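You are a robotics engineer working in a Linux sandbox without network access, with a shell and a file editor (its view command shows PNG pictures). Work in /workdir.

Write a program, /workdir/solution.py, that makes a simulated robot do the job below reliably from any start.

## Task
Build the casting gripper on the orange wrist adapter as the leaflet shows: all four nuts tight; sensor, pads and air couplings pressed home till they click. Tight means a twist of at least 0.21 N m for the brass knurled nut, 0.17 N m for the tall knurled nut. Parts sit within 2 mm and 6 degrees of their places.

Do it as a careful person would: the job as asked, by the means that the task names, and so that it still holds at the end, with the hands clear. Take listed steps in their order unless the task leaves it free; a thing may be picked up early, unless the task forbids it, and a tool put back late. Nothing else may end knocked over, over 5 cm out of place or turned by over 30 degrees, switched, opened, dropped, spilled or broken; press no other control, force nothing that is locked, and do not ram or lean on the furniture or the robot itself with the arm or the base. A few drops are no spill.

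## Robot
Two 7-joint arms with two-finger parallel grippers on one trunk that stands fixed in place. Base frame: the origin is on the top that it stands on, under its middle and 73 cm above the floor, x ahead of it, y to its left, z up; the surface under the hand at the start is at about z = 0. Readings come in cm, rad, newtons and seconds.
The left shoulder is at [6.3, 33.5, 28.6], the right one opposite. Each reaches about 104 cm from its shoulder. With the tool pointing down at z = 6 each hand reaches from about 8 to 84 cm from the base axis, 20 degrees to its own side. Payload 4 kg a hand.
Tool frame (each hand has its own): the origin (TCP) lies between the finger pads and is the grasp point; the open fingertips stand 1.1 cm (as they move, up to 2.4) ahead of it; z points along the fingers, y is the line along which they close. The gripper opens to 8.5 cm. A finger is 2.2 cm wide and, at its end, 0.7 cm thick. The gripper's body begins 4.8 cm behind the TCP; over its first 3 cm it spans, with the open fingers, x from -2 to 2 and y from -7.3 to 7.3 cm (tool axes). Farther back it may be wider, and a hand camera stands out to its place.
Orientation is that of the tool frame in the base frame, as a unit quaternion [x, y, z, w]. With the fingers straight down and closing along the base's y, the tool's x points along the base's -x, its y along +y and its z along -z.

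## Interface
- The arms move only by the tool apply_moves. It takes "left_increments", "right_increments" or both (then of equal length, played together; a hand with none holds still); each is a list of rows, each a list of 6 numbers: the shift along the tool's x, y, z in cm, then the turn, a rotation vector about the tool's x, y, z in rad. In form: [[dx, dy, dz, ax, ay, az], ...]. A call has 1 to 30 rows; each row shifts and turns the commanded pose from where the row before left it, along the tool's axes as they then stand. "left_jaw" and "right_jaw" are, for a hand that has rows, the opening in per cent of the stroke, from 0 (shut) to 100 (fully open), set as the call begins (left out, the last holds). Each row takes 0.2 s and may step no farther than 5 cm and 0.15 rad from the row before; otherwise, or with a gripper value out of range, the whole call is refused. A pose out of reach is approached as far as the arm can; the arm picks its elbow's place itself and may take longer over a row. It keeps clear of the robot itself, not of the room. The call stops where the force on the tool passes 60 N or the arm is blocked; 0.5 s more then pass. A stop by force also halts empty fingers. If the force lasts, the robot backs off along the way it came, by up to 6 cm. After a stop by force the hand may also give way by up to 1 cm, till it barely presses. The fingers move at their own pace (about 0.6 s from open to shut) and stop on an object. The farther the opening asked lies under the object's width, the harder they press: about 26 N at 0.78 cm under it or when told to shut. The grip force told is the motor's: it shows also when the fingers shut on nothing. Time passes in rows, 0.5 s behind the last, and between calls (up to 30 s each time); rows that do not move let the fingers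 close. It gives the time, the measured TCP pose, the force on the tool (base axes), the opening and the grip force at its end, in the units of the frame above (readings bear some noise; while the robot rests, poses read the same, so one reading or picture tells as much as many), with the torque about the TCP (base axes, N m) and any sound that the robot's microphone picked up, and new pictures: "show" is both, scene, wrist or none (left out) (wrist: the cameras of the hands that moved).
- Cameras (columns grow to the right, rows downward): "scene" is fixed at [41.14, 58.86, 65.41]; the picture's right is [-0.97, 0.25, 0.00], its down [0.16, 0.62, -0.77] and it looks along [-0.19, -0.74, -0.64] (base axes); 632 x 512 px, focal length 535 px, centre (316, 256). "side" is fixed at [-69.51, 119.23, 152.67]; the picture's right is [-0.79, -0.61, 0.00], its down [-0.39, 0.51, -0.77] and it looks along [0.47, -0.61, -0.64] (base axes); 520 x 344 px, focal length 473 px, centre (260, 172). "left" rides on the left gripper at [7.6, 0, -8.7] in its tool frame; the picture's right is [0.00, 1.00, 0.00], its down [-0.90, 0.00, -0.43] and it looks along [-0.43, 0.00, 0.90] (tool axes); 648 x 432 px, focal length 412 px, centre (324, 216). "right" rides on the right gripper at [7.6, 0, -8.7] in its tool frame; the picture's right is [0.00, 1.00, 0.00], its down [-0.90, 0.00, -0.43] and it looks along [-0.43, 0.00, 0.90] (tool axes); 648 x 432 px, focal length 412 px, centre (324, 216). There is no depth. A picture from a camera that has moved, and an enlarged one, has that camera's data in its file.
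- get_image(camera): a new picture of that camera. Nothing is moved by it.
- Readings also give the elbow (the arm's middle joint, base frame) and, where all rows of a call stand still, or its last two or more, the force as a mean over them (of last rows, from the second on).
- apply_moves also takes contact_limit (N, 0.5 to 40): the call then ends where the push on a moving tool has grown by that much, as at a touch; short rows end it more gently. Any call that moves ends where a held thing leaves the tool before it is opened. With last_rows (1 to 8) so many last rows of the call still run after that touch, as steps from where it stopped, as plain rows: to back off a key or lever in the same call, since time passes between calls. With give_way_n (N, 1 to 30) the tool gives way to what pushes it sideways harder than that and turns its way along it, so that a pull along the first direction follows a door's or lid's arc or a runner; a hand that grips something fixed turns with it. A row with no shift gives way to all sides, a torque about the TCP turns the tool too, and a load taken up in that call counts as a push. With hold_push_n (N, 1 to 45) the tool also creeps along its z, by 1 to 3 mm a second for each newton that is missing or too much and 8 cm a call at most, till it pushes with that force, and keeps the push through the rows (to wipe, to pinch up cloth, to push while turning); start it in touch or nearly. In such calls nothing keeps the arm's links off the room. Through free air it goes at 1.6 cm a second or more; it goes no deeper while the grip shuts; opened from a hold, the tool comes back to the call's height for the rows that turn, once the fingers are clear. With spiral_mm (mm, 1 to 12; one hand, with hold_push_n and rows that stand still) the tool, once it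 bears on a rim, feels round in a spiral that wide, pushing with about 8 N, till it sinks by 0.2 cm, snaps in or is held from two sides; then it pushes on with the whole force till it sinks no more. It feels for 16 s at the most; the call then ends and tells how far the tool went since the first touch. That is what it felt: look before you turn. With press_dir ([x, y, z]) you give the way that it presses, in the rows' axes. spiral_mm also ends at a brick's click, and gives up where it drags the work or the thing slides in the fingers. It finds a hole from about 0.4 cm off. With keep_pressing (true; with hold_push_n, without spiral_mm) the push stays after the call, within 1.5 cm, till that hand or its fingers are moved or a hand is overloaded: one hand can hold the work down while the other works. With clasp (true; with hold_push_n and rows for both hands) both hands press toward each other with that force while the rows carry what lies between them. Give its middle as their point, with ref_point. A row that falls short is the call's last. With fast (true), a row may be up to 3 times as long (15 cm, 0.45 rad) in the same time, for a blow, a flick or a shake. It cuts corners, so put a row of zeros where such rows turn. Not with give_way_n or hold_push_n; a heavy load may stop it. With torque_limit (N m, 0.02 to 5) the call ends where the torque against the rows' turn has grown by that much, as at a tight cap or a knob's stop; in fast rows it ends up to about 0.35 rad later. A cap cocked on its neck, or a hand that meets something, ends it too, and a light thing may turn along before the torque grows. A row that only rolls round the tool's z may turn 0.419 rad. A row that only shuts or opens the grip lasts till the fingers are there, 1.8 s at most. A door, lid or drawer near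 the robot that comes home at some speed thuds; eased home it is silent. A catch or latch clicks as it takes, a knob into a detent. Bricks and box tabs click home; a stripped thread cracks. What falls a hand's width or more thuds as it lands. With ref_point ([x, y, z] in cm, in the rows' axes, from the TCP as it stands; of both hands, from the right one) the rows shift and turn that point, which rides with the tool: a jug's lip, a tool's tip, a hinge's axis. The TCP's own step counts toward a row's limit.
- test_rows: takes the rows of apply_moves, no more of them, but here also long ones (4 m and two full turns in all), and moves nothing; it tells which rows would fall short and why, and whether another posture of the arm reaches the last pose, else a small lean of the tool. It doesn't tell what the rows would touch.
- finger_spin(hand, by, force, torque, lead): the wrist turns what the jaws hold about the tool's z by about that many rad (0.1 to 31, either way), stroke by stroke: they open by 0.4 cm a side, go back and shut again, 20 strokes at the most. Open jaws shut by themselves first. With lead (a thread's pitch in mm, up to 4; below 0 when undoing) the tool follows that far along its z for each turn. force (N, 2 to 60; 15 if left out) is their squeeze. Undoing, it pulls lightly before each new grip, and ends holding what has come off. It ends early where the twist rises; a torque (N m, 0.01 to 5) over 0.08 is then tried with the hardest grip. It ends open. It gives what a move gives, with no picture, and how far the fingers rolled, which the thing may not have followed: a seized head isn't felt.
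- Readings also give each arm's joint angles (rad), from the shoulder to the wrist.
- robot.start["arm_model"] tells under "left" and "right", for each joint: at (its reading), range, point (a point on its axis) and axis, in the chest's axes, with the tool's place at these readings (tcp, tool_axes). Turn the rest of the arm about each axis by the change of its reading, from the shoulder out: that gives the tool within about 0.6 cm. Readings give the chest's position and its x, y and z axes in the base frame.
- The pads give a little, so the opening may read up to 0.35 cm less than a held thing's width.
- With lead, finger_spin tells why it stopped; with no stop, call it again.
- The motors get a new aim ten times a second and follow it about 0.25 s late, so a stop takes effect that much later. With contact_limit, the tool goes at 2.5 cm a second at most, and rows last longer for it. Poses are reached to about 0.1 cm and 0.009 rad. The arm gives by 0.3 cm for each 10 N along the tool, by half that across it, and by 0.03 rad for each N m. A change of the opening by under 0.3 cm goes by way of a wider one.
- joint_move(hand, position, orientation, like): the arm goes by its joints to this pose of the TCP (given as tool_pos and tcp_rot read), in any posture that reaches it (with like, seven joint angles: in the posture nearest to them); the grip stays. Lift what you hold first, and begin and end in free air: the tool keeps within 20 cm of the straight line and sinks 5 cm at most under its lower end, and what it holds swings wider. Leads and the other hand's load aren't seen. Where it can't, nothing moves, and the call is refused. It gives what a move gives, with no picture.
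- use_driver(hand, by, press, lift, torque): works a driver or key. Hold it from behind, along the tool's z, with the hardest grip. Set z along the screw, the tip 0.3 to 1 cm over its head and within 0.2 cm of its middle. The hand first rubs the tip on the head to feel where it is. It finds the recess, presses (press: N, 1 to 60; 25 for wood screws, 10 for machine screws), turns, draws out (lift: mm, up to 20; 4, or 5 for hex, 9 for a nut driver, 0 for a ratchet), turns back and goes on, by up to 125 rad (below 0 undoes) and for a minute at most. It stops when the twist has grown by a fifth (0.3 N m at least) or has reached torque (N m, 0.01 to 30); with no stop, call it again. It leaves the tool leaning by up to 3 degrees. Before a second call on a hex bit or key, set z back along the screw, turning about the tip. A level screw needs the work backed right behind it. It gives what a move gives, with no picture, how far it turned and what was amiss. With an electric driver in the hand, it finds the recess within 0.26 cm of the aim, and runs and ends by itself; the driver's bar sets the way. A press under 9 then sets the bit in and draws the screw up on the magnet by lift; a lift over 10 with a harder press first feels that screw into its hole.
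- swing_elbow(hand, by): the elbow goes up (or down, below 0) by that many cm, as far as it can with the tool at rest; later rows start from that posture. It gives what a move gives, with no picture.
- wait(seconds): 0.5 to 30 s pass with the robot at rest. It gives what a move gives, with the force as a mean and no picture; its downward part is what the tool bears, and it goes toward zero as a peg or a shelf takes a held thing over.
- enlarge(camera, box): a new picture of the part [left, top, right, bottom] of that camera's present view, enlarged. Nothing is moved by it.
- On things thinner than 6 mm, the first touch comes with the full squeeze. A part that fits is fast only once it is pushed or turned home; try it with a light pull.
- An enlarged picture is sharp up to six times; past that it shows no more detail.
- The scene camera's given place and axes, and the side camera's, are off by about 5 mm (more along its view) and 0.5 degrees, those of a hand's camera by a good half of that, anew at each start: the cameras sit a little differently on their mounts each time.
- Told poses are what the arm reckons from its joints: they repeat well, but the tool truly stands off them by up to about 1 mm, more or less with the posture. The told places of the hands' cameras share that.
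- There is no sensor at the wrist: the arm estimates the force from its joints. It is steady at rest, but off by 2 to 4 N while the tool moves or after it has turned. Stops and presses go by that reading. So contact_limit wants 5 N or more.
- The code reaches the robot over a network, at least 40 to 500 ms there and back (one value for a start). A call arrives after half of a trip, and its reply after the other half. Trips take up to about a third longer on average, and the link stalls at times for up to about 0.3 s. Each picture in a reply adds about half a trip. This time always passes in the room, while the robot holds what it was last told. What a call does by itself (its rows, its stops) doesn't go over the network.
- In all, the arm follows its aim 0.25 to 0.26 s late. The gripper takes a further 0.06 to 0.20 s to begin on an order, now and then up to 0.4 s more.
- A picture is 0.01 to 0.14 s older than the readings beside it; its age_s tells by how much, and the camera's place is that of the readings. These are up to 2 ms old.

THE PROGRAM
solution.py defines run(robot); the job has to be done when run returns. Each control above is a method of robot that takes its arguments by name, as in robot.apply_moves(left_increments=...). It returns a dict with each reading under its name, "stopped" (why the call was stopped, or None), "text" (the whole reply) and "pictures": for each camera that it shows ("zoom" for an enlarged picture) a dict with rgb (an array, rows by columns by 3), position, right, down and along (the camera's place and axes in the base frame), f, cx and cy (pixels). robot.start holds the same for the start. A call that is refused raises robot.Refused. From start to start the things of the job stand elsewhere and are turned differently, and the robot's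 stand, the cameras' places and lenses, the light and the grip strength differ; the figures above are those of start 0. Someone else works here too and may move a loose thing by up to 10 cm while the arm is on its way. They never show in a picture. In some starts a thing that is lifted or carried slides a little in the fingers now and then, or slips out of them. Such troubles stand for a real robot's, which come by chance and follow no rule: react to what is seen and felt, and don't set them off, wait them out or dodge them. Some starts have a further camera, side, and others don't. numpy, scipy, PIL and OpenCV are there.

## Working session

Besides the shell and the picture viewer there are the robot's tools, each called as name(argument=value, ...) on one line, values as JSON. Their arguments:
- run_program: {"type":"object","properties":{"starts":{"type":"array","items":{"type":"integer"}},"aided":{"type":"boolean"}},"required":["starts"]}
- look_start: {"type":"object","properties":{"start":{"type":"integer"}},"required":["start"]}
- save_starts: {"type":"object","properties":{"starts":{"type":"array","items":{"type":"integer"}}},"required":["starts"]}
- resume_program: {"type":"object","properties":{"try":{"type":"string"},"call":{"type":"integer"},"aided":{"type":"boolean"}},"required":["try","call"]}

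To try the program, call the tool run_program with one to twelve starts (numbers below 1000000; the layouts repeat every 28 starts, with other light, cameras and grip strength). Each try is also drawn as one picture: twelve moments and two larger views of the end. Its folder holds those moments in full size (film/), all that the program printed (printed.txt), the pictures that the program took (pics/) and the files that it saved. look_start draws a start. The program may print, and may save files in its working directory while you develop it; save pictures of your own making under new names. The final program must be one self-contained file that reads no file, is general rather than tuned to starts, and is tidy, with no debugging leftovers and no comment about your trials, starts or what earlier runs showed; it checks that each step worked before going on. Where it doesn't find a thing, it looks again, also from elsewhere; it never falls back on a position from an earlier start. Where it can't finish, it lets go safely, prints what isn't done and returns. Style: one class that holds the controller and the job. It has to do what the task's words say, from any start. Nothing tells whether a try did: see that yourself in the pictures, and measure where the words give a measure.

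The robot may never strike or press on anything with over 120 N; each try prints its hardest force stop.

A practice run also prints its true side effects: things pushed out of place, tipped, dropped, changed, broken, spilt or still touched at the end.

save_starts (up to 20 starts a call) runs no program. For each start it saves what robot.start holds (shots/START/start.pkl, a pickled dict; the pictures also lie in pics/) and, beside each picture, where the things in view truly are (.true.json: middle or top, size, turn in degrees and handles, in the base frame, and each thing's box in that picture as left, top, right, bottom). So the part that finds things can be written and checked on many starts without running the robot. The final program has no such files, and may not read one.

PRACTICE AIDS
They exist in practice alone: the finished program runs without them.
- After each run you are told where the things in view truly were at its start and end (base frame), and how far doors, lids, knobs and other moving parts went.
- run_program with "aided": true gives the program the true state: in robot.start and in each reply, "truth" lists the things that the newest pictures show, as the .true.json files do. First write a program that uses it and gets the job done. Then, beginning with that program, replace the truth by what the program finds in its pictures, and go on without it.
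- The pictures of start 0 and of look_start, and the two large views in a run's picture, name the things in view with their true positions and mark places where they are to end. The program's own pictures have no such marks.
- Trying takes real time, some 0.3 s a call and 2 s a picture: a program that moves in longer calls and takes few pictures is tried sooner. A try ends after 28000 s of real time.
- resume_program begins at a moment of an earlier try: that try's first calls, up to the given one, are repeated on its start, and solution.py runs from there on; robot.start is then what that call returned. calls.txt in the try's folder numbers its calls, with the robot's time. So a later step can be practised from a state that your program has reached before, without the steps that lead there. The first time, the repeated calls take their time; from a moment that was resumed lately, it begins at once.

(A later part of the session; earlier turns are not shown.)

```bash
cd /workdir; cat dev/p6_motion.py dev/p2_parts.py
```

```text
class CastingGripperJob:
    """The controller of both arms, and the job that they do. A step that goes wrong raises a RuntimeError."""

    def __init__(self, robot):
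        self.robot, self.readings = robot, dict(robot.start)
        self.arms = {hand: read_arm(robot.start, hand) for hand in HANDS}
        self.lenses = {hand: [robot.start["pictures"][hand][key] for key in ("f", "cx", "cy")] for hand in HANDS}
        self.errors = {hand: Record(mount=np.eye(4), offset=np.zeros(3), bias=np.zeros(3), pairs=[]) for hand in HANDS}
        self.aims = {hand: self.told(hand) for hand in HANDS}
        self.openings = dict.fromkeys(HANDS, WIDE_OPEN)
        self.held = dict.fromkeys(HANDS)
        self.dead_ends = {hand: [] for hand in HANDS}
        self.random = np.random.default_rng(0)
        self.sounds = ""
        self.adapter, self.steps, self.last_seen = None, leaflet_steps(), {}
        self.room, self.furniture, self.loose, self.fitted = [thing(TABLE, pose())], [], [], []

    # ------------------------------------------------------------ readings and controls

    def call(self, control, **arguments):
        try:
            reply = getattr(self.robot, control)(**arguments)
        except self.robot.Refused as refusal:
            raise RuntimeError(f"{control} was refused: {refusal}") from refusal
        self.readings.update(reply)
        self.sounds += str(reply.get("heard", ""))
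        return reply

    def told(self, hand):
        return pose(self.readings[f"{hand}_tool_pos"], Rotation.from_quat(self.readings[f"{hand}_tcp_rot"]).as_matrix())

    def correction(self, hand):
        return self.errors[hand].offset + self.errors[hand].bias

    def tool(self, hand):
        return shifted(self.told(hand), self.correction(hand))

    def aim(self, hand):
        return shifted(self.aims[hand], self.correction(hand))

    def joints(self, hand):
        return np.array(self.readings[f"{hand}_joint angles"])

    def width(self, hand):
        return self.readings[f"{hand}_grip_width"]

    def send(self, hand, path, **options):
        """Has the arm play up to 30 rows, given as the told poses that they join; tells why it was stopped, if it was."""
        stopped = self.call("apply_moves", **{f"{hand}_increments": rows_along(path)}, **options)["stopped"] or ""
        self.aims[hand] = self.told(hand) if stopped else path[-1]
        if "on the row's line" in stopped:
            near = min(through(path, step=0.02, swing=0.01), key=lambda passed: np.dot(apart(passed, self.told(hand)), (1, 2)))
            way = unit((path[1] - path[0])[:3, 3])
            self.aims[hand] = shifted(near, way * min(way @ (self.told(hand) - near)[:3, 3], 0))
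        self.check_hold(hand, stopped)
        return stopped

    def play(self, hand, path, opening=None, **options):
        """Leads the tool along a path of poses; tells whether a limit among the options stopped it.

        An arm that is held up otherwise goes a little way back, and shuns that posture for a while.
        """
        path, at = [self.aims[hand]] + [shifted(step, -self.correction(hand)) for step in path], 0
        if opening is not None:
            self.openings[hand] = opening
            options[f"{hand}_jaw"] = float(np.clip(opening / WIDE_OPEN * 100, 0, 100))
        while at < len(path) - 1:
            stopped = self.send(hand, path[at:at + 31], **options)
            reached = at + np.argmin([np.dot(apart(passed, self.told(hand)), (1, 30)) for passed in path[at:at + 31]])
            if "asked" in stopped:
                return True
            if "left the tool" in stopped:
                path, at = [self.aims[hand]] + through([self.aims[hand]] + path[reached:]), 0
            elif stopped or np.dot(apart(self.told(hand), self.aims[hand]), (1, 8)) > 1.8:
                self.dead_ends[hand].append(link_balls(self.arms[hand], self.joints(hand)[None])[0])
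                self.send(hand, [self.told(hand)] + through([self.told(hand)] + path[:reached or 1][::-1][:5])[:30])
                raise RuntimeError(f"the {hand} arm was held up ({stopped or 'it fell short'})")
            else:
                at += 30
        return False

    def check_hold(self, hand, stopped):
        part = self.held[hand]
        if part and (self.width(hand) < part.grip.width / 2 or "left the tool" in str(stopped)):
            part.frame, self.held[hand] = self.tool(hand) @ part.in_hand, None
            self.lose(part)
            raise RuntimeError(f"the {part.kind} slipped out of the {hand} hand")

    def move(self, hand, goal, opening=None, step=4.8, **options):
        return self.play(hand, line(self.aim(hand), goal, step), opening, **options)

    def look(self, hand, target=None, span=None):
        """A view from a hand's camera; with a target, enlarged to show span cm around it."""
        picture = None
        if target is not None:
            x, y, depth = local(self.tool(hand) @ CAMERA, target)
            scale, centre = self.lenses[hand][0] / max(depth, 1), np.array(self.lenses[hand][1:])
            half = centre * max(span * scale / centre[1], 1 / 3)
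            if half[1] < 0.85 * centre[1]:
                middle = np.clip(centre + np.array([x, y]) * scale, half, 2 * centre - half)
                picture = self.call("enlarge", camera=hand, box=[int(v) for v in (*middle - half, *middle + half)])["pictures"]["zoom"]
        view = make_view(picture or self.call("get_image", camera=hand)["pictures"][hand], hand, self.errors[hand])
        view.tool = tool_by_camera(view.told, self.told(hand), self.errors[hand])
        view.screens = [thing(finger_screen(round(max(self.width(hand), 0), 1)), view.tool)]
        view.robot = np.vstack([MAST, *map(column_balls, self.arms.values()), self.arm_balls(OTHER[hand], self.joints(OTHER[hand]))[0]])
        return view

    # ------------------------------------------------------------ moving through free space

    def scenery(self, without=None):
        """The known things on the table."""
        return [t for t in self.furniture + self.fitted + self.loose if t is not without]

    def things(self, without=None):
        return self.room + self.scenery(without)

    def arm_balls(self, hand, joints):
        """Balls that fill an arm, its hand and what it holds, for rows of joint angles."""
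        joints, part = np.atleast_2d(joints), self.held[hand]
        tools = forward(self.arms[hand], joints)[0]
        load = [placed(tools @ part.in_hand, part_balls(part.shape))] if part else []
        return np.hstack([hands_at(tools, self.width(hand)), link_balls(self.arms[hand], joints), *load])

    def clearance(self, hand, tools, joints, openings, things):
        """For each pose, how far the arm stays from the things, the robot's standing parts and where it was once blocked."""
        palm, links = hands_at(tools, openings), link_balls(self.arms[hand], joints)
        standing = np.vstack([MAST, column_balls(self.arms[OTHER[hand]])])
        return np.min([gap_to_things(palm, things), gap_to_things(links, things) - 1,
                       gap_to_balls(np.hstack([palm, links]), standing) - SELF_GAP,
                       gap_to_balls(palm, column_balls(self.arms[hand])) - SELF_GAP,
                       *(np.linalg.norm(links - end, axis=2).max(axis=1) - 5 for end in self.dead_ends[hand])], axis=0)

    def room_at(self, hand, tools, openings, things):
        """The clearance at each pose (-FAR where the arm can't take it), and the joint angles there."""
        tools = np.array(tools)
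        joints, room = postures(self.arms[hand], tools)
        gaps, good = np.full(len(tools), -FAR), room > 0.08
        if good.any():
            gaps[good] = self.clearance(hand, tools[good], joints[good], np.broadcast_to(openings, len(tools))[good], things)
        return gaps, joints

    def surroundings(self):
        """What a travelling hand keeps clear of: the things, and the layers over them in which a stray part may lie."""
        layers = [thing(CLUTTER, pose())]
        if self.last_seen:
            layers.append(thing(HALO, shifted(self.adapter.frame, max(carry(t.frame, t.shape.high)[2] for t in self.fitted) * EZ)))
        return layers + self.things()

    def effort(self, hand, joints):
        """About how many seconds the arm needs to get to these joint angles."""
        return np.abs((joints - self.joints(hand)) * [2, 2, 1, 1.5, 1, 1, 1]).max(axis=-1) / 0.7

    def ways(self, hand, goal):
        """Paths to a goal, from the straight and low ones to detours."""
        arm, here = self.arms[hand], self.aim(hand)
        least = min(here[2, 3], goal[2, 3])
        for level in [least] + [z for z in (13, 17, 22, 28, 35) if z > least + 2]:
            rise, arrival = line(here, raised(here, level)), raised(goal, level)
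            (last,), room = postures(arm, [arrival])
            if room[0] > 0:
                across = sweep(arm, follow(arm, self.joints(hand), rise)[0][-1], last)[:-1]
                yield through([here] + rise * int(level > here[2, 3]) + across + [arrival] + [goal] * int(level > goal[2, 3]))
        first, last = self.joints(hand), postures(arm, [goal])[0][0]
        for _ in range(25):
            via = (first + last) / 2 + self.random.normal([0, -0.2, 0, 0, 0, 0, 0], [0.3, 0.2, 0, 0.3, 0.2, 0.3, 0.3])
            yield through([here] + sweep(arm, first, via) + sweep(arm, via, last)[:-1] + [goal])

    def route(self, hand, goal, opening):
        """A path toward the goal that keeps clear of everything, or None. It ends early where the elbow would sag."""
        arm, part, things, best = self.arms[hand], self.held[hand], self.surroundings(), (-np.inf, None)
        other = self.arm_balls(OTHER[hand], self.joints(OTHER[hand]))[0]
        standing = np.vstack([MAST, *map(column_balls, self.arms.values())])
        for path in self.ways(hand, goal):
            joints, misses = follow(arm, self.joints(hand), path)
            sags = sag(arm, joints)
            rows = 1 + np.argmax(np.append(sags[1:-1] > max(MOST_SAG, sags[0] + 2), True))
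            joints = joints[:rows + 1]
            cramped = joint_room(arm, joints[1:]).min() < min(0.03, joint_room(arm, joints[0]))
            twisted = np.abs(joints[:, 2]).max() > max(MOST_TWIST, abs(joints[0, 2]) + 0.1)
            if misses[:rows + 1].max() > 2e-3 or cramped or twisted:
                continue
            joints = np.insert(joints, range(1, len(joints)), (joints[1:] + joints[:-1]) / 2, axis=0)
            joints = np.vstack([joints, postures(arm, through(path[rows - 1:], step=2.4) + [goal])[0]])
            tools, between = forward(arm, joints)[0], gap_to_balls(self.arm_balls(hand, joints), other) - SELF_GAP
            if between[-1] < 0:
                return None
            gaps = np.minimum(self.clearance(hand, tools, joints, opening, things), between)
            if part:
                load = placed(tools @ part.in_hand, part_balls(part.shape))
                gaps = np.min([gaps, gap_to_things(load, things), gap_to_balls(load, standing) - SELF_GAP], axis=0)
            ramps = [gaps[end] - 0.15 + 0.1 * np.linalg.norm(tools[:, :3, 3] - tools[end, :3, 3], axis=1) for end in (0, -1)]
            slack = np.min(gaps - np.minimum(2.0, np.minimum(*ramps)))
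            if slack >= 0:
                return path[:rows]
            if gaps.min() > min(0.8, gaps[0] - 0.15, gaps[-1] - 0.15) and slack > best[0]:
                best = slack, path[:rows]
        return best[1]

    def raise_elbow(self, hand):
        if sag(self.arms[hand], self.joints(hand))[0] > 2:
            self.check_hold(hand, self.call("swing_elbow", hand=hand, by=40)["stopped"])

    def reach(self, hand, goal, opening=None):
        """Takes the hand to a goal through free air, raising the elbow as it sags; tells whether it got there."""
        width = self.width(hand) if self.held[hand] else self.openings[hand] if opening is None else opening
        self.raise_elbow(hand)
        if abs(self.joints(hand)[2]) > MOST_TWIST + 0.4:
            self.set_posture(hand)
        for _ in range(6):
            path = self.route(hand, goal, width)
            if not path:
                break
            self.play(hand, path, opening)
            self.raise_elbow(hand)
            distance, twist = apart(self.tool(hand), goal)
            if distance < 0.4 and twist < 0.03:
                return True
            if np.linalg.norm(self.readings[f"{hand}_ft_force"]) > 18:
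                raise RuntimeError(f"the {hand} hand met something on its way")
            if np.allclose(path[-1], goal):
                self.aims[hand] = self.told(hand)
        return False

    def make_way(self, hand, swept):
        """Takes an arm to a place of rest, well away from the swept balls."""
        arm = self.arms[hand]
        side = np.sign(arm.shoulder[1])
        rests = [pose(arm.shoulder + reach * heading(side * a) + up * EZ, axes_from(-EZ, heading(side * a + roll)))
                 for a in np.arange(-0.3, 1.8, 0.3) for reach, up in ((30, 3), (20, 10), (13, 20)) for roll in (-1.2, 0, 1.2)]
        gaps, joints = self.room_at(hand, rests, WIDE_OPEN, self.surroundings())
        worth = np.minimum(gap_to_balls(self.arm_balls(hand, joints), swept), 25) - self.effort(hand, joints) - tightness(gaps)
        rests = [rests[i] for i in sorted(np.flatnonzero(gaps > 1), key=lambda i: -worth[i])[:8]]
        if not any(self.reach(hand, rest) for rest in rests):
            self.set_posture(hand, rests)

    def set_posture(self, hand, rests=None):
        """Lifts the hand into free air and brings the arm, by its joints, into a plain posture: at one of the rests, or near by."""
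        arm, here = self.arms[hand], self.tool(hand)
        lifts = [line(here, shifted(raised(here, 36), pull * unit((arm.shoulder - here[:3, 3]) * [1, 1, 0]))) for pull in (0, 10, 20)]
        self.play(hand, min(lifts, key=lambda lift: follow(arm, self.joints(hand), lift)[1].max() > 2e-3), contact_limit=20)
        self.raise_elbow(hand)
        bearing = np.arctan2(*(self.tool(hand)[:3, 3] - arm.shoulder)[1::-1])
        rests = rests or [pose(arm.shoulder + 31 * heading(a) + 8 * EZ, axes_from(-EZ, heading(a + roll)))
                          for a in np.clip(bearing + np.array([0, -0.5, 0.5]), -1.5, 1.5) for roll in (-1.5, 0, 1.5)]
        gaps, joints = self.room_at(hand, rests, WIDE_OPEN, self.surroundings())
        for index in sorted(np.flatnonzero(gaps > 1), key=lambda i: self.effort(hand, joints[i]) + tightness(gaps[i])):
            with contextlib.suppress(RuntimeError):
                stopped = self.call("joint_move", hand=hand, position=rests[index][:3, 3].tolist(), like=joints[index].tolist(),
                                    orientation=Rotation.from_matrix(rests[index][:3, :3]).as_quat().tolist())["stopped"]
                self.aims[hand] = self.told(hand) if stopped else rests[index]
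                return

    def travel(self, hand, goal, opening=None):
        """Takes the hand to a goal through free air; the other arm makes way if need be."""
        other, there = OTHER[hand], postures(self.arms[hand], [goal])[0][0]
        for attempt in range(3):
            swept = self.arm_balls(hand, np.linspace(self.joints(hand), there, 8)).reshape(-1, 4)
            if gap_to_balls(self.arm_balls(other, self.joints(other)), swept)[0] < 7 + 5 * attempt:
                self.make_way(other, swept)
            if attempt == 2:
                self.set_posture(hand)
            if self.reach(hand, goal, opening):
                return
        raise RuntimeError(f"the {hand} hand finds no way to {goal[:3, 3].round()}")

    def go_and_look(self, hands, viewpoints, target=None, span=None):
        """A view from the handiest usable viewpoint, or None; viewpoints are pairs of a pose and a cost in seconds."""
        options = []
        for hand in hands:
            gaps, joints = self.room_at(hand, [tool for tool, _ in viewpoints], WIDE_OPEN, self.surroundings())
            options += [(viewpoints[i][1] + self.effort(hand, joints[i]) + tightness(gaps[i]), hand, i) for i in np.flatnonzero(gaps > 1)]
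        for _, hand, index in sorted(options)[:3]:
            try:
                self.travel(hand, viewpoints[index][0], WIDE_OPEN)
            except RuntimeError:
                continue
            return self.look(hand, target, span)
        return None


# ---------------------------------------------------------------- the things of the job

def bore(radius, bottom, top, x=0.0, y=0.0, flare=0.0):
    ends = [(radius + flare, bottom - 0.005), (radius + flare, top + 0.005)]
    return turned([ends[0], *[(radius, bottom + flare), (radius, top - flare)] * bool(flare), ends[1]], None, x, y)


def coupling_shape(colour):
    return make_shape(rod(0.61, 0, 1.02, "metal", bevel=(0.12, 0)), rod(0.84, 1.02, 1.87, "metal"), rod(0.87, 1.87, 3.02, colour),
                      rod(0.7, 3.02, 3.33, colour), bore(0.4, 2.8, 3.33))


PLATE, BAR, STUD, PORT, FLANGE, JAW = 0.83, 5.2, 11.8, np.array([-5.6, 3.2]), 0.68, 4.2
ADAPTER = make_shape(
    block((-7.45, 7.45), (-8.45, 8.45), (0, PLATE), "orange"), rod(5.6, PLATE, 3.2, "orange", bevel=(0, 0.3)),
    rod(4.5, 3.2, 3.84, "metal"), block((-3, 3), (-13.8, 13.8), (3.84, BAR), "metal"), bore(1.31, BAR - 0.6, BAR),
    block((-7.98, -3), (-5.47, 5.47), (3.3, BAR), "black"),
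    *(piece for side, colour in ((1, "blue"), (-1, "red")) for piece in (
        rod(0.29, BAR, 7.25, "metal", 0, side * STUD), rod(1.32, BAR - 0.5, BAR + 0.004, colour, *PORT * [1, side]),
        bore(0.63, BAR - 1.1, BAR + 0.004, *PORT * [1, side]),
        *(rod(0.57, PLATE, 1.1, "metal", x, side * 7) for x in (-6, 6)))), spacing=0.35)
TABLE = make_shape(block((-100, 200), (-200, 200), (-50, 0), "table"), spacing=4)
WALLS = make_shape(block((37, 90), (-200, 200), (0, 200), "wall"), block((-100, 90), (-99, -60.2), (0, 200), "wall"), spacing=4)
NEIGHBOUR = make_shape(block((-18, 14), (47.5, 200), (0, 6.5), "others"), block((14, 90), (64, 200), (0, 27), "others"), spacing=4)
CABINET = make_shape(block((-150, -45), (-100, -15), (-50, 25), "others"), spacing=4)
CLUTTER = make_shape(block((-100, 200), (-200, 200), (-50, 5.5), "others"), spacing=4)
HALO = make_shape(block((-9, 5), (-15, 15), (-20, 4.5), "others"), spacing=4)
LEAFLET = make_shape(block((0, 25), (-22.2, 22.2), (0, 29.7), "paper"), spacing=4)
LEAFLET_FACE = make_shape(block((0, 0.02), (-21, 21), (0, 29.7), "paper"), spacing=0.2)
LEAFLET_ZONE = make_shape(block((0, 25), (-38, 38), (0, 30), "paper"), spacing=4)
LEAFLET_LEAN = turn(0.47 * EY)
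BOARD = make_shape(block((-12, 12), (-7.5, 7.5), (0, 1.5), "board"), spacing=0.3)
SHAPES = {
    "ring": make_shape(rod(1.24, 0, 1.24, "brass", bevel=(0.1, 0.1)), bore(0.79, 0, 1.24, flare=0.1)),
    "body": make_shape(
        block((-2, 2), (-13, 13), (0, FLANGE), "blue"), block((-2.2, 2.2), (-8, 8), (FLANGE, 3.4), "blue"),
        rod(1.16, 2.9, 3.404, "yellow"), bore(0.62, 2.4, 3.404), bore(1.3, 0, 0.65),
        *(piece for side in (1, -1) for piece in (
            bore(0.33, 0, FLANGE, 0, side * STUD), block((-1.39, 1.39), sorted((side * 1.83, side * 7.78)), (3.4, JAW), "metal"),
            rod(0.29, JAW, 4.96, "metal", 0, side * 4.6), rod(0.29, JAW, 6.4, "metal", 0, side * 6.4))), spacing=0.3),
    "brass nut": make_shape(rod(0.71, 0, 0.75, "brass"), rod(1.36, 0.75, 1.98, "brass"), bore(0.38, 0, 1.98)),
    "sensor": make_shape(rod(0.59, 0, 1.05, "metal", bevel=(0.1, 0)), rod(0.73, 1.05, 2.8, "yellow", bevel=(0, 0.15))),
    "finger": make_shape(block((0, 5.8), (-1.2, 1.2), (0, 0.8), "metal"), block((0, 1.8), (-1.2, 1.2), (0.8, 3.5), "metal"),
                         rod(0.4, 3.5, 4.4, "metal", 0.9, bevel=(0, 0.1)), bore(0.34, 0, 0.8, 2.9), bore(0.34, 0, 0.8, 4.7)),
    "tall nut": make_shape(rod(0.71, 0, 2.52, "black"), rod(1.21, 2.52, 3.75, "black"), bore(0.38, 0, 3.75)),
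    "pad": make_shape(rod(1.1, 0, 1, "seam"), turned([(1.1, 1), (1.1, 1.6), (0.7, 2.1)], "white"), bore(0.44, 0, 1)),
    "blue coupling": coupling_shape("blue"),
    "red coupling": coupling_shape("red"),
}

# How a part is held: its width between the fingers, the height of its waist, that of the fingertips while it is fitted,
# and the slant from which it surely rocks back upright.
# How it goes in: how high over its place it meets the rim, how high it bears once it has entered, and what makes it fast.
KINDS = {
    "ring": Record(width=2.48, waist=0.62, tip=0.4, rocks=0.3, rim=0.6, entered=0.35, twist=None, clicks=False),
    "body": Record(width=4.4, waist=2.0, tip=1.2, rocks=0.62, rim=2.05, entered=0.7, twist=None, clicks=False),
    "brass nut": Record(width=2.74, waist=1.38, tip=0.85, rocks=0.13, rim=1.37, entered=0.6, twist=0.21, clicks=False),
    "sensor": Record(width=1.5, waist=1.9, tip=1.3, rocks=0.0, rim=1.0, entered=0.4, twist=None, clicks=True),
    "finger": Record(width=2.4, waist=2.0, tip=0.3, rocks=0.13, rim=2.2, entered=0.0, twist=None, clicks=False),
    "tall nut": Record(width=2.48, waist=3.15, tip=2.7, rocks=0.0, rim=1.4, entered=0.6, twist=0.17, clicks=False),
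    "pad": Record(width=2.2, waist=0.8, tip=0.35, rocks=0.26, rim=0.9, entered=0.4, twist=None, clicks=True),
    "blue coupling": Record(width=1.8, waist=2.2, tip=1.7, rocks=0.0, rim=1.0, entered=0.5, twist=None, clicks=True),
    "red coupling": Record(width=1.8, waist=2.2, tip=1.7, rocks=0.0, rim=1.0, entered=0.5, twist=None, clicks=True),
}
THREAD_PITCH = 0.1
FREE_RUN = 35.0
ROLL_STEP = 0.24
ROUNDS = 16
SETBACKS = (RuntimeError, ValueError, LookupError, ArithmeticError, AttributeError, TypeError, cv2.error)


def leaflet_steps():
    """The parts in the leaflet's order, each with its seat on the adapter (host None) or on the part of an earlier step."""
    steps = [("ring", None, pose((0, 0, BAR - 0.6))), ("body", None, pose((0, 0, BAR))),
             *(("brass nut", None, pose((0, side * STUD, BAR + FLANGE))) for side in (1, -1)),
             ("sensor", 1, pose((0, 0, 2.4))),
             *(("finger", 1, pose((0, side * 1.7, JAW), turn(side * np.pi / 2 * EZ))) for side in (1, -1)),
             *(("tall nut", 1, pose((0, side * 6.4, JAW + 0.8))) for side in (1, -1)),
             *(("pad", finger, pose((0.9, 0, 3.5))) for finger in (5, 6)),
             ("blue coupling", None, pose((*PORT, BAR - 1))), ("red coupling", None, pose((*PORT * [1, -1], BAR - 1)))]
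    return [Record(number=k, kind=kind, host=host, seat=seat, part=None, resumed=0)
            for k, (kind, host, seat) in enumerate(steps)]
```

```bash
cd /workdir; cat dev/p7_survey.py dev/w1.py dev/mk.sh dev/lg.sh dev/rl.py
```

```text
    # ------------------------------------------------------------ learning where things are

    def locate_adapter(self):
        between = np.mean([self.tool(hand)[1, 3] for hand in HANDS])
        seen = orange_place([make_view(picture) for picture in self.robot.start["pictures"].values()])
        for place in [seen] * (seen is not None) + [np.array([33, between + y, 0]) for y in (0, 20, -20, 40)]:
            place = np.array([np.clip(place[0], 28, 36), place[1], 0])
            view = self.go_and_look(HANDS, [(viewpoint(place, a, 1.5, 46), 0) for a in np.arange(8) * np.pi / 4])
            frame = view and find_adapter(view)
            if frame is not None:
                self.adapter = thing(ADAPTER, pose(frame[:3, 3] * [1, 1, 0], axes_from(EZ, frame[:3, 0])))
                self.fitted, self.loose, corner = [self.adapter], [], pose(self.adapter.frame[:3, 3])
                self.room[1:] = [thing(shape, corner) for shape in (WALLS, NEIGHBOUR, CABINET)]
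                self.furniture = [thing(LEAFLET_ZONE, corner @ pose((11, 0, 0), LEAFLET_LEAN))]
                return view
        raise RuntimeError("the adapter is nowhere to be seen")

    def adapter_views(self, hand):
        """Three close views of the adapter, with the camera on as different sides of the hand as the arm allows."""
        target, views = carry(self.adapter.frame, (-1, 0, BAR)), []
        inward = np.arctan2(*(self.arms[hand].shoulder - target)[1::-1])
        options = np.array(list(itertools.product(np.arange(-8, 8) * np.pi / 8, (0.8, 1.0, 1.2, 1.5, 1.9, 2.2), (20, 25, 32, 42))))
        tools = np.array([viewpoint(target, inward + azimuth, elevation, distance) for azimuth, elevation, distance in options])
        for side in np.array([-1.5, 0, 1.5]) * (-1 if self.joints(hand)[6] > 0 else 1):
            costs = np.abs(options - (side, 1.2, 0)) @ (10, 6, 0.5)
            for view in views:
                costs += [40 * max(0.8 - apart(tool, view.tool)[1], 0) for tool in tools]
            views += filter(None, [self.go_and_look([hand], list(zip(tools, costs)))])
        return views

    def overhead_view(self, hands, x, y, distance):
        """A view straight down on a place given in the adapter's frame."""
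        target = carry(self.adapter.frame, (x, y, 0))
        return self.go_and_look(hands, [(viewpoint(target, a + b, elevation, distance), 12 * abs(b) + 12 * abs(elevation - 1.5))
                                        for a in (-np.pi / 2, np.pi / 2) for b in (0, -0.4, 0.4) for elevation in (1.2, 1.5, 1.8)])

    def overhead_views(self, hand, x):
        """Views down on the hand's share of the table."""
        stations = [y for y in STATIONS if (self.adapter.frame[1, 3] * 1.3 + y > 0) == (hand == "left")]
        return list(filter(None, (self.overhead_view([hand], x, y, 45) for y in stations[::1 if hand == "left" else -1])))

    def survey(self):
        """Finds the adapter, learns the cameras' errors from it, and finds the boards, the leaflet and the parts."""
        for hand in HANDS:
            self.set_posture(hand)
        views = [self.locate_adapter()]
        for hand in (views[0].hand, OTHER[views[0].hand]):
            views += self.adapter_views(hand) + self.overhead_views(hand, -7)
        self.adapter.frame = calibrate(ADAPTER, self.adapter.frame, views, self.errors, np.geomspace(2.4, 0.06, 28))
        self.furniture = find_furniture(views, self.adapter)
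        self.take_stock(views)
        return True

    def missing(self):
        """The kinds of which fewer parts are known than the steps need."""
        known = [t.kind for t in self.fitted + self.loose + list(filter(None, self.held.values()))]
        needed = [step.kind for step in self.steps]
        return [kind for kind in KINDS if known.count(kind) < needed.count(kind)]

    def close_view(self, place, size, earlier, slope=1.05):
        """A view of a place, past the things around it and from another side than the earlier views."""
        probes = place + np.array([[0, 0, -0.8], *(0.3 * size * heading(a) - 0.5 * EZ for a in np.arange(6) * np.pi / 3)])
        options = list(itertools.product(np.arange(12) * np.pi / 6, (0.5, 0.8, 1.05, 1.3, 1.55), (0, 6, 14)))
        tools = np.array([viewpoint(place, azimuth, elevation, 13 + 1.5 * size + far) for azimuth, elevation, far in options])
        eyes = (tools @ CAMERA)[:, :3, 3]
        costs = np.array([6 * abs(elevation - slope) + far / 2 for _, elevation, far in options])
        for item in self.scenery():
            blocked = hidden(item.shape, local(item.frame, np.tile(probes, (len(eyes), 1))), local(item.frame, eyes.repeat(len(probes), 0)))
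            costs += 30 * blocked.reshape(len(eyes), -1).mean(axis=1)
        for view in earlier:
            costs += 30 * np.maximum(0.7 - angle(eyes - place, view.camera[:3, 3] - place), 0)
        return self.go_and_look(HANDS, list(zip(tools, costs)), place, size)

    def side_views(self, place, size, count):
        views = []
        for _ in range(count):
            views += filter(None, [self.close_view(place, size, views)])
        return views

    def examine(self, spot, kinds, far, least_views=1):
        """Looks closely at a spot, from further sides while in doubt, and notes the part that lies there; tells whether one does."""
        size, things, close, parts = 15 if kinds == ["body"] else 6, self.scenery(), [], []
        on_top = spot is not None and spot[2] > 4
        while spot is not None and len(close) < 3:
            view = self.close_view(spot, size, close)
            if view and kinds == ["body"]:
                spot = blue_spot([view], things, self.adapter, on_top)
            if not view or spot is None:
                break
            close = close + [view]
            parts = ranked([*guesses(view, spot, kinds, things, 3.2 + size / 15, on_top), *parts], close, showing(far, spot, things, 3), things)
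            score = parts[0].score if parts else 0
            spot = middle_of(parts[0]) if score > SURE else spot
            rivals = [part for part in parts[1:] if part.score > score - 2 and np.linalg.norm(middle_of(part) - spot) < 2.5]
            plain = score > 2 * SURE and is_level(parts[0]) and not rivals
            if len(close) >= least_views and (plain or score < 1 or (score > SURE and len(close) > 1)):
                break
        found = [part for part in parts[:1] if part.score > SURE and not any(alike(part, known) for known in self.loose + self.fitted)]
        self.loose += found
        return bool(found)

    def take_stock(self, views, least_views=1, near=None):
        """Examines what the views show on the table beside the known things, from near a place on, till no part is missing."""
        for view in views:
            view.doubt = 0.35
        if "body" in self.missing():
            self.examine(blue_spot(views, self.scenery(), self.adapter, False), ["body"], views, least_views)
        kinds, visited = sorted({step.kind for step in self.steps if not step.part} - {"body"}), []
        for least in (0.3, 0.22, 0.14):
            spots = busy_spots(views, self.scenery(), self.adapter) if set(kinds) & set(self.missing()) else []
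            spots = [spot for strength, spot in spots if strength > least][:20]
            while spots and set(kinds) & set(self.missing()):
                spot = spots.pop(0 if near is None else np.argmin(cdist(spots, [near])))
                explained = gap_to_place(spot, self.loose + self.room[1:] + self.furniture[-1:]) < 0.8
                if not explained and all(np.linalg.norm(spot - seen) > 1.5 for seen in visited):
                    if self.examine(spot, kinds, views, least_views) and gap_to_place(spot, self.loose[-1:]) > 1.5:
                        self.examine(spot, kinds, views, least_views)
                    visited.append(spot)
                    near = near if self.last_seen else spot

    def search_gripper(self, kind, near):
        """Looks for a part on the gripper and under it, beginning near a place."""
        if kind == "body":
            views = self.side_views(carry(self.adapter.frame, BAR * EZ), 14, 3)
            self.examine(blue_spot(views, self.scenery(), self.adapter, True), [kind], views, 2)
            return
        places = carry(self.adapter.frame, [(-6, 0, 0), *((0, y, 0) for y in (-10.5, -3.5, 3.5, 10.5))])
        places = np.array(sorted(places, key=lambda place: np.linalg.norm(place - near)))
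        tops = places + np.outer(ground_level(places + 20 * EZ, self.fitted), EZ)
        for spot in [*tops, *(place for place in places if gap_to_place(place + 2 * EZ, self.fitted) > 0)]:
            if kind in self.missing():
                self.examine(spot + 1.3 * EZ, [kind], [], 2)

    def search(self, kind):
        """Looks for a missing part where it was last seen, about the gripper, and all over the table."""
        place = self.last_seen.get(kind)
        ways = [lambda x=x: self.take_stock([view for hand in HANDS for view in self.overhead_views(hand, x)], 2, place) for x in (-14, 2)]
        near = place is not None and gap_to_place([*place[:2], BAR], [self.adapter]) < FAR
        ways.insert(0 if near else 1, lambda: self.search_gripper(kind, place if near else middle_of(self.adapter)))
        if place is not None:
            ways.insert(0, lambda: self.take_stock(self.side_views(place * [1, 1, 0], 18, 2), near=place))
        for way in ways:
            if kind in self.missing():
                way()
        if kind not in self.missing():
            self.last_seen.pop(kind, None)

    def find_lost(self):
        for kind in list(self.last_seen):
            self.search(kind)

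    def confirm(self, part, view):
        """Brings a loose part's pose up to date from a new view; a part that has left its place is noted as missing."""
        things = self.scenery(without=part)
        seen = judged(part, [view], [], things)
        if seen.score < SURE / 2 or np.linalg.norm(middle_of(seen) - middle_of(part)) > 0.8:
            self.lose(part)
            raise RuntimeError(f"the {part.kind} is no longer where it was")
        for earlier in part.views:
            earlier.doubt = 0.2
        vars(part).update(vars(ranked(variants(part, things), part.views[-2:] + [view], [], things)[0]))
        part.frame = fit(part.shape, part.frame, [view], (0.3, 0.2, 0.12, 0.08), LEVEL, nearby(part, things))

    def lose(self, part):
        self.loose = [t for t in self.loose if t is not part]
        self.last_seen[part.kind] = middle_of(part)


# ================================================================ development wrapper
RESUME = None
ONLY = None
LADDER = {}
TRIALS = ()
DROP = {180: 1.45}


def run(robot):
    import pickle, traceback, os, time, sys, io
    np.set_printoptions(precision=2, suppress=True, linewidth=200)
    G = globals(); here = os.getcwd(); os.makedirs('v', exist_ok=True)
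    named = {id(G[k]): k for k in ('ADAPTER', 'TABLE', 'WALLS', 'NEIGHBOUR', 'CABINET', 'CLUTTER', 'LEAFLET', 'LEAFLET_ZONE', 'BOARD')}
    named.update({id(s): 'S:' + k for k, s in SHAPES.items()})
    out = open('log.txt', 'w'); N = Record(calls=0, views=0, depth=0, truth={}, cpu=time.process_time())
    class P(pickle.Pickler):
        def persistent_id(s, o):
            if id(o) in named: return named[id(o)]
            if o is robot: return 'robot'
            if isinstance(o, Record) and hasattr(o, 'layers') and hasattr(o, 'file'): return ('view', o.file, o.camera.tolist(), o.doubt)
    def load_view(f):
        v = Record(**U(open(f + '.pkl', 'rb')).load()); v.rgb = cv2.imread(f + '.png')[..., ::-1].copy()
        v.layers = [edge_layer(v.rgb, s) for s in (1, 2, 4)]; v.tones = v.layers[0].tones; return v
    class U(pickle.Unpickler):
        def persistent_load(s, k):
            if k == 'robot': return robot
            if isinstance(k, tuple): v = load_view(k[1]); v.camera = np.array(k[2]); v.doubt = k[3]; return v
            return SHAPES[k[2:]] if k.startswith('S:') else G[k]
    def log(*a): print('%4d %6.1f' % (N.calls, J.readings['t']), '  ' * N.depth, *a, file=out, flush=True)
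    def short(x):
        if isinstance(x, np.ndarray) and x.shape == (4, 4): return '%s/%s' % (x[:3, 3], np.degrees([angle(x[:3, 2], EZ), np.arctan2(x[1, 0], x[0, 0])]).round(1))
        if isinstance(x, np.ndarray) and x.size > 9: return '[..]'
        if isinstance(x, Record):
            if hasattr(x, 'layers'): return 'v%s' % os.path.basename(x.file)
            if hasattr(x, 'grip') and hasattr(x, 'gap'): return 'plan(%s %s c%.0f g%.2f tool %s open %.1f place %s)' % (x.hand, short(x.part), x.cost, x.gap, short(x.part.frame @ x.grip.tool), x.grip.opening, short(x.place))
            if hasattr(x, 'number'): return 'step%d:%s' % (x.number, x.kind)
            if hasattr(x, 'shape'): return '%s@%s T%.0f s%.1f' % (x.kind, middle_of(x), np.degrees(tilt_of(x)), getattr(x, 'score', 0))
            return '.'
        if isinstance(x, (list, tuple)): return '[' + ','.join(map(short, x)) + ']' if len(x) < 4 else '[%d]' % len(x)
        if isinstance(x, (float, np.floating)): return '%.2f' % x
        return getattr(x, '__name__', None) or str(x)[:150]
    NAMES = {'ring': 'centring ring', 'body': 'gripper body', 'brass nut': 'brass knurled nut', 'sensor': 'part sensor', 'finger': 'gripper finger', 'tall nut': 'tall knurled nut', 'pad': 'nylon finger pad', 'blue coupling': 'blue air coupling', 'red coupling': 'red air coupling'}
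    def versus(kind, frame):
        m = carry(frame, SHAPES[kind].middle); ts = [t for t in J.readings.get('truth') or [] if t['name'] == NAMES[kind]]
        if not ts: return 'no truth'
        t = min(ts, key=lambda t: np.linalg.norm(t['centre'] - m))
        return 'est-true %s tilt %.1f true %s yaw %.1f true %s' % (m - t['centre'], np.degrees(angle(frame[:3, 2], EZ)), t['tilt'], np.degrees(np.arctan2(frame[1, 0], frame[0, 0])), t['yaw'])
    class Dev(CastingGripperJob):
        def call(s, control, **k):
            r = CastingGripperJob.call(s, control, **k); N.calls += 1
            if r.get('heard'): log('HEARD', r['heard'])
            if r.get('stopped') and 'asked' not in r['stopped']: log('STOPPED', r['stopped'][:120])
            if control in ('swing_elbow', 'joint_move'): log(control, s.joints(k['hand']).round(1), 'sag %.1f' % sag(s.arms[k['hand']], s.joints(k['hand']))[0])
            if control == 'finger_spin': log('spin', r['stopped'], r.get('fingers rolled'), r.get('strokes'), s.joints(k['hand']), s.tool(k['hand'])[:3, 3], 'w', s.width(k['hand']))
            return r
        def play(s, hand, path, opening=None, **k):
            try: r = 'EXC'; r = CastingGripperJob.play(s, hand, path, opening, **k); return r
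            finally:
                T, A = s.tool(hand), s.aim(hand)
                log('play', hand[0], len(path), short(opening), {a: short(b) for a, b in k.items()} or '', 'at', T[:3, 3], 'err', T[:3, 3] - A[:3, 3], (1000 * turn_vector(T[:3, :3] @ A[:3, :3].T)).round().astype(int),
                    'F', np.round(s.readings[hand + '_ft_force']).astype(int), 'Tz', s.readings[hand + '_torque'][2], 'w', s.width(hand), 'q', s.joints(hand).round(1), 'STOP' if r is True else r or '')
        def look(s, hand, target=None, span=None):
            v = CastingGripperJob.look(s, hand, target, span); N.views += 1; v.file = '%s/v/%03d' % (here, N.views)
            cv2.imwrite(v.file + '.png', v.rgb[..., ::-1]); d = {k: x for k, x in vars(v).items() if k not in ('rgb', 'layers', 'tones')}
            d.update(truth=s.readings.get('truth'), things=[thing(t.shape, t.frame, t.kind) for t in s.furniture + s.fitted + s.loose], held=s.held[hand] and thing(s.held[hand].shape, v.tool @ s.held[hand].in_hand, s.held[hand].kind))
            P(open(v.file + '.pkl', 'wb')).dump(d); log('look', hand[0], 'v%03d' % N.views, 'cam-tcp', v.tool[:3, 3] - s.tool(hand)[:3, 3]); return v
        def confirm(s, part, view):
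            before = part.frame; CastingGripperJob.confirm(s, part, view); log('moved', short(apart(before, part.frame)), short(part), versus(part.kind, part.frame))
        def measure_hold(s, hand, view):
            p = s.held[hand]; b = p.in_hand; r = CastingGripperJob.measure_hold(s, hand, view)
            log('in hand change', carry(p.in_hand, p.shape.middle) - carry(b, p.shape.middle), np.degrees(turn_vector(p.in_hand[:3, :3] @ b[:3, :3].T)), 'agree', np.round(agreement(p.shape, view.tool @ p.in_hand, [view]), 1), versus(p.kind, view.tool @ p.in_hand)); return r
        def seen_motion(s, view, step, screens):
            m = CastingGripperJob.seen_motion(s, view, step, screens); f = s.seat(step); log('seat motion', (m @ f)[:3, 3] - f[:3, 3], (1000 * turn_vector(m[:3, :3])).round()); return m
        def seen_in_seat(s, hand, step, seat):
            r = CastingGripperJob.seen_in_seat(s, hand, step, seat); log('seen-seat', r is seat, *([versus(step.kind, r), (r - seat)[:3, 3]] if r is not None else [])); return r
        def lower(s, hand, by, step, force):
            return CastingGripperJob.lower(s, hand, by, step, force)
        def height(s, hand, place):
            h = CastingGripperJob.height(s, hand, place); log('off', (s.tool(hand) @ s.held[hand].in_hand)[:3, 3] - place[:3, 3]) if N.last != N.calls else 0; N.last = N.calls; return h
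        def examine(s, spot, kinds, far, least_views=1):
            n = len(s.loose); r = CastingGripperJob.examine(s, spot, kinds, far, least_views)
            log('examined', spot, *([short(s.loose[-1]), versus(s.loose[-1].kind, s.loose[-1].frame)] if len(s.loose) > n else ['nothing'])); return r
        def tighten(s, hand, step, seat):
            if step.number != LADDER.get(int(here.split('start')[-1])): return CastingGripperJob.tighten(s, hand, step, seat)
            kind = KINDS[step.kind]
            for tq in (0.07, 0.12, 0.17, 0.21, 0.26, 0.32, 0.42, 0.55, 0.7, 0.9, 1.2):
                s.move(hand, s.nut_grip(hand, step, seat), kind.width + 0.7, step=1.0)
                r = s.call("finger_spin", hand=hand, by=16 if tq < .1 else 3, force=15, torque=tq, lead=1.0)
                s.aims[hand], s.openings[hand] = s.told(hand), s.width(hand)
                s.call('get_image', camera=hand); log('LADDER', tq, r['stopped'], r.get('fingers rolled'), r.get('strokes'), versus(step.kind, seat), r['text'][:400].replace('\n', ' ') if tq == .21 else '')
                if 'crack' in s.sounds: break
            return True
        def fit_part(s, hand, step):
            if step.kind not in TRIALS: return CastingGripperJob.fit_part(s, hand, step)
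            G['trials'](s, hand, step, log, versus, NAMES)
        def insert(s, hand, step):
            roll = DROP.pop(int(here.split('start')[-1]), None) if step.kind == 'body' else None
            if roll:
                part = s.held[hand]; grip = Record(tool=inverse(part.in_hand), opening=6, rest=pose(9 * EZ, turn(roll * EY)))
                place = next(s.free_places(hand, part, grip, s.things())); log('DROP at', short(place))
                s.travel(hand, shifted(place, 4 * EZ) @ grip.tool); s.move(hand, place @ grip.tool)
                part.frame = place; s.release(hand, 8); s.lose(part); s.withdraw(hand); raise RuntimeError('dropped on purpose')
            return CastingGripperJob.insert(s, hand, step)
        def survey(s):
            if not RESUME: CastingGripperJob.survey(s); log('adapter', short(s.adapter.frame), 'missing', s.missing())
            return True
        def persist(s, work, *a):
            if (a and a[0].part) or (work.__name__ == 'clear_adapter' and s.steps[0].part): return
            if a and ONLY is not None and a[0].number > ONLY: raise KeyboardInterrupt
            CastingGripperJob.persist(s, work, *a)
    N.last = -1
    def checkpoint(name):
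        J.readings.pop('pictures', None); P(open('%s/ck%04d.pkl' % (here, N.calls), 'wb')).dump(vars(J))
    def traced(name):
        f = getattr(Dev, name)
        def g(s, *a, **k):
            if name in ('advance', 'clear_adapter', 'recover'): checkpoint(name)
            log('>', name, *map(short, a)); N.depth += 1; c = time.process_time()
            try: r = f(s, *a, **k)
            except RuntimeError as e: N.depth -= 1; log('!', name, e); raise
            except Exception: N.depth -= 1; log('CRASH', name, traceback.format_exc()[-900:]); raise
            N.depth -= 1
            if r is not None and name not in ('advance',): log('<', name, short(r), 'cpu %.0f' % (time.process_time() - c))
            return r
        g.__name__ = name; setattr(Dev, name, g)
    for name in TRACED: traced(name)
    if robot.start['t'] > 0:
        J = Dev.__new__(Dev); vars(J).update(U(open(RESUME, 'rb')).load()); J.readings.update(robot.start); N.calls = int(RESUME[-8:-4])
    else:
        J = Dev(robot)
    try:
        J.build()
    except (Exception, KeyboardInterrupt):
        log(traceback.format_exc()); print(traceback.format_exc()[-300:])
    print('t %.0f calls %d cpu %.0f' % (J.readings['t'], N.calls, time.process_time() - N.cpu))


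TRACED = ('survey', 'advance', 'clear_adapter', 'recover', 'take', 'put_down', 'put_aside', 'drag', 'insert', 'enter', 'feel_for_seat', 'press_home', 'run_down', 'tighten', 'roll_room',
          'search', 'search_gripper', 'resume', 'work_in', 'dip_over_ring', 'take_stock', 'plan_for', 'make_way', 'set_posture', 'stand_clear')
#!/bin/sh
# usage: mk.sh [final | dev [checkpoint [last step]]]
cd /workdir/dev; P="p0_head p1_shapes p2_parts p3_vision p4_space p5_find p5b_identify p5c_grasp p6_motion p7_survey p8_plan p9_job"
if [ "$1" = final ]; then ./build.sh $P; else ./build.sh $P w1
[ -n "$2" ] && sed -i "s|^RESUME = None|RESUME = '/workdir/runs/$2.pkl'|" ../solution.py
[ -n "$3" ] && sed -i "s|^ONLY = None|ONLY = $3|" ../solution.py; fi; wc -l ../solution.py
#!/bin/sh
# lg.sh run from to [full]: compact log between call numbers
awk -v a=$2 -v b=$3 '$1>=a && $1<=b' /workdir/runs/$1/log.txt | sed -E 's/  +/ /g; s/\[ /[/g; s/ \]/]/g; s/stopped in row ([0-9]+) \([a-z]+ hand\):/STOP\1/; s/the force on the tool changed.*/contact/; s/ None / /; s/cam-tcp.*//; s/cpu 0$//; s/.contact_limit.: /cl/; s/.torque_limit.: /tl/' | if [ -z "$4" ]; then grep -v -E "> (plan_for|take|insert|enter|roll_room|make_way) |< (enter|insert|roll_room)|seat motion" | sed -E 's/ err \[[^]]*\] \[[^]]*\]//; s/ q \[[^]]*\]//; s/ Tz [-0-9.]*//' | grep -v -E "^ ?[0-9]+ [0-9.]+ play [lr] [0-9]+ ([0-9.]+ )?at .* w [0-9.]+ *$"; else cat; fi | cut -c1-210
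# loads saved views and checkpoints of dev runs
import os; os.environ['OMP_NUM_THREADS']=os.environ['OPENBLAS_NUM_THREADS']='1'
import sys; sys.path.insert(0,'/workdir/dev')
from devlib import *
g=load(*'p0_head p1_shapes p2_parts p3_vision p4_space p5_find p5b_identify p5c_grasp p6_motion p7_survey p8_plan p9_job'.split()); globals().update(g)
class U(pickle.Unpickler):
    def persistent_load(s,k):
        if k=='robot': return None
        if isinstance(k,tuple): v=lv(k[1]); v.camera=np.array(k[2]); v.doubt=k[3]; return v
        return SHAPES[k[2:]] if k.startswith('S:') else g[k]
def lv(f,n=None):
    if n is not None: f='/workdir/runs/%s/v/%03d'%(f,n)
    v=Record(**U(open(f+'.pkl','rb')).load()); v.rgb=cv2.imread(f+'.png')[...,::-1].copy()
    v.layers=[edge_layer(v.rgb,s) for s in (1,2,4)]; v.tones=v.layers[0].tones; return v
def ck(run,n):
    J=CastingGripperJob.__new__(CastingGripperJob); vars(J).update(U(open('/workdir/runs/%s/ck%04d.pkl'%(run,n),'rb')).load()); return J
def show(views,name,cols=2,scale=1,over=True):
    ims=[]
    for v in views:
        items=[(t.shape,t.frame) for t in v.things+[v.held]*bool(v.held)] if over else []
        im=overlay(g,v,items,scale); cv2.putText(im,os.path.basename(v.file),(5,18),0,.6,(255,255,0),2); ims.append(cv2.resize(im,(648*scale,432*scale)))
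    while len(ims)%cols: ims.append(ims[0]*0)
    cv2.imwrite('/workdir/pics/'+name+'.png',np.vstack([np.hstack(ims[i:i+cols]) for i in range(0,len(ims),cols)])[...,::-1])
if __name__=='__main__':
    a=sys.argv; show([lv(a[1],int(n)) for n in a[3:]],a[2],cols=min(2,len(a)-3) if len(a)<9 else 3,over=not a[2].startswith('raw'))
```

```bash
cd /workdir; ls runs/023_start178/ | tr '\n' ' '; echo; grep -n "step1:body" runs/023_start178/log.txt | head -5; grep -n -E "plan\(|in hand|!|<" runs/023_start178/log.txt | cut -c1-260 | sed -n 1,70p
```

```text
calls.txt ck0074.pkl ck0087.pkl ck0101.pkl ck0122.pkl ck0137.pkl film film.png log.txt pics printed.txt solution.py v 
193: 122  300.9  > advance step1:body
194: 122  300.9    > plan_for step1:body
207: 130  323.9    > insert left step1:body
102:  74  182.9  < survey True cpu 51
104:  74  182.9    > take plan(left finger@[ 26.11 -12.39   2.88] T15 s19.3 c7 g0.65 tool [ 25.7  -14.77   4.03]/[161.1 177.2] open 3.2 place [40.2  36.28  0.16]/[  7.4 150. ])
117:  83  208.1      in hand change [-0.11  0.03 -0.  ] [-0.16  0.19  0.18] agree [10.7 23. ] est-true [ 0.01 -0.02  0.04] tilt 7.5 true 9 yaw 150.0 true 150.0
124:  87  218.8  < clear_adapter False cpu 2
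126:  87  218.8  < clear_adapter True cpu 1
129:  87  218.8    < plan_for plan(right ring@[14.41 26.96  0.63] T0 s28.6 c22 g0.35 tool [14.93 26.77  2.84]/[145.  160.3] open 3.9 place [10.83 16.98  0.01]/[  0.  -10.3]) cpu 1
130:  87  218.8    > take plan(right ring@[14.41 26.96  0.63] T0 s28.6 c22 g0.35 tool [14.93 26.77  2.84]/[145.  160.3] open 3.9 place [10.83 16.98  0.01]/[  0.  -10.3])
144:  97  245.4      in hand change [-0.   -0.01 -0.06] [ 0.05 -0.97  0.04] agree [10.2 28.2] est-true [ 0.08 -0.09  0.07] tilt 1.1 true 0 yaw -10.1 true -31.0
153: 101  256.6    < plan_for plan(right ring@[10.83 16.98  0.63] T0 s9.4 c14 g0.40 tool [10.83 16.98  2.77]/[ 180.  -175.3] open 3.9 place None) cpu 0
154: 101  256.6    > take plan(right ring@[10.83 16.98  0.63] T0 s9.4 c14 g0.40 tool [10.83 16.98  2.77]/[ 180.  -175.3] open 3.9 place None)
167: 110  275.6      in hand change [-0.02 -0.01 -0.  ] [-0.29 -0.01 -0.  ] agree [17.3 26.9] est-true [ 0.08 -0.   -0.04] tilt 0.1 true 0 yaw -0.1 true -21.0
180: 116  291.5        < work_in True cpu 0
181: 116  291.5      < enter True cpu 0
182: 116  291.5    < insert [30.83 -3.04  4.57]/[0.1 0. ] cpu 0
188: 120  299.0    < press_home True cpu 0
195: 122  300.9    < plan_for plan(left body@[17.91 -4.24  3.2 ] T0 s126.7 c32 g0.67 tool [17.31 -9.54  3.33]/[165.7 -96.5] open 5.8 place None) cpu 0
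196: 122  300.9    > take plan(left body@[17.91 -4.24  3.2 ] T0 s126.7 c32 g0.67 tool [17.31 -9.54  3.33]/[165.7 -96.5] open 5.8 place None)
210: 132  330.9      in hand change [0.33 0.01 2.13] [ 0.42 21.81 -0.56] agree [16.2 52.8] est-true [ 0.03  0.21 -0.02] tilt 21.8 true 20 yaw 0.7 true 90.0
213: 134  334.1      in hand change [0.48 0.01 0.95] [ 0.04 10.15  0.61] agree [16.  36.9] est-true [ 0.06 -0.37  1.28] tilt 10.3 true 20 yaw -0.2 true 90.0
217: 137  339.5      in hand change [0.6  0.   0.88] [-0.12 14.8   0.21] agree [22.6 34.6] est-true [ 0.07 -0.49  1.2 ] tilt 14.5 true 20 yaw -0.2 true 90.0
218: 137  339.5    ! insert the body does not go into its seat
219: 137  339.5  ! advance the body does not go into its seat
222: 137  339.5    ! put_aside there is no place for the body
223: 137  339.5  ! recover there is no place for the body
226: 137  339.5    ! put_aside there is no place for the body
227: 137  339.5  ! recover there is no place for the body
230: 137  339.5    ! put_aside there is no place for the body
231: 137  339.5  ! recover there is no place for the body
234: 137  339.5    ! put_aside there is no place for the body
235: 137  339.5  ! recover there is no place for the body
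238: 137  339.5    ! put_aside there is no place for the body
239: 137  339.5  ! recover there is no place for the body
243: 137  339.5      ! put_aside there is no place for the body
244: 137  339.5    ! recover there is no place for the body
245: 137  339.5  ! stand_clear there is no place for the body
248: 137  339.5    ! put_aside there is no place for the body
249: 137  339.5  ! recover there is no place for the body
252: 137  339.5    ! put_aside there is no place for the body
253: 137  339.5  ! recover there is no place for the body
256: 137  339.5    ! put_aside there is no place for the body
257: 137  339.5  ! recover there is no place for the body
260: 137  339.5    ! put_aside there is no place for the body
261: 137  339.5  ! recover there is no place for the body
```

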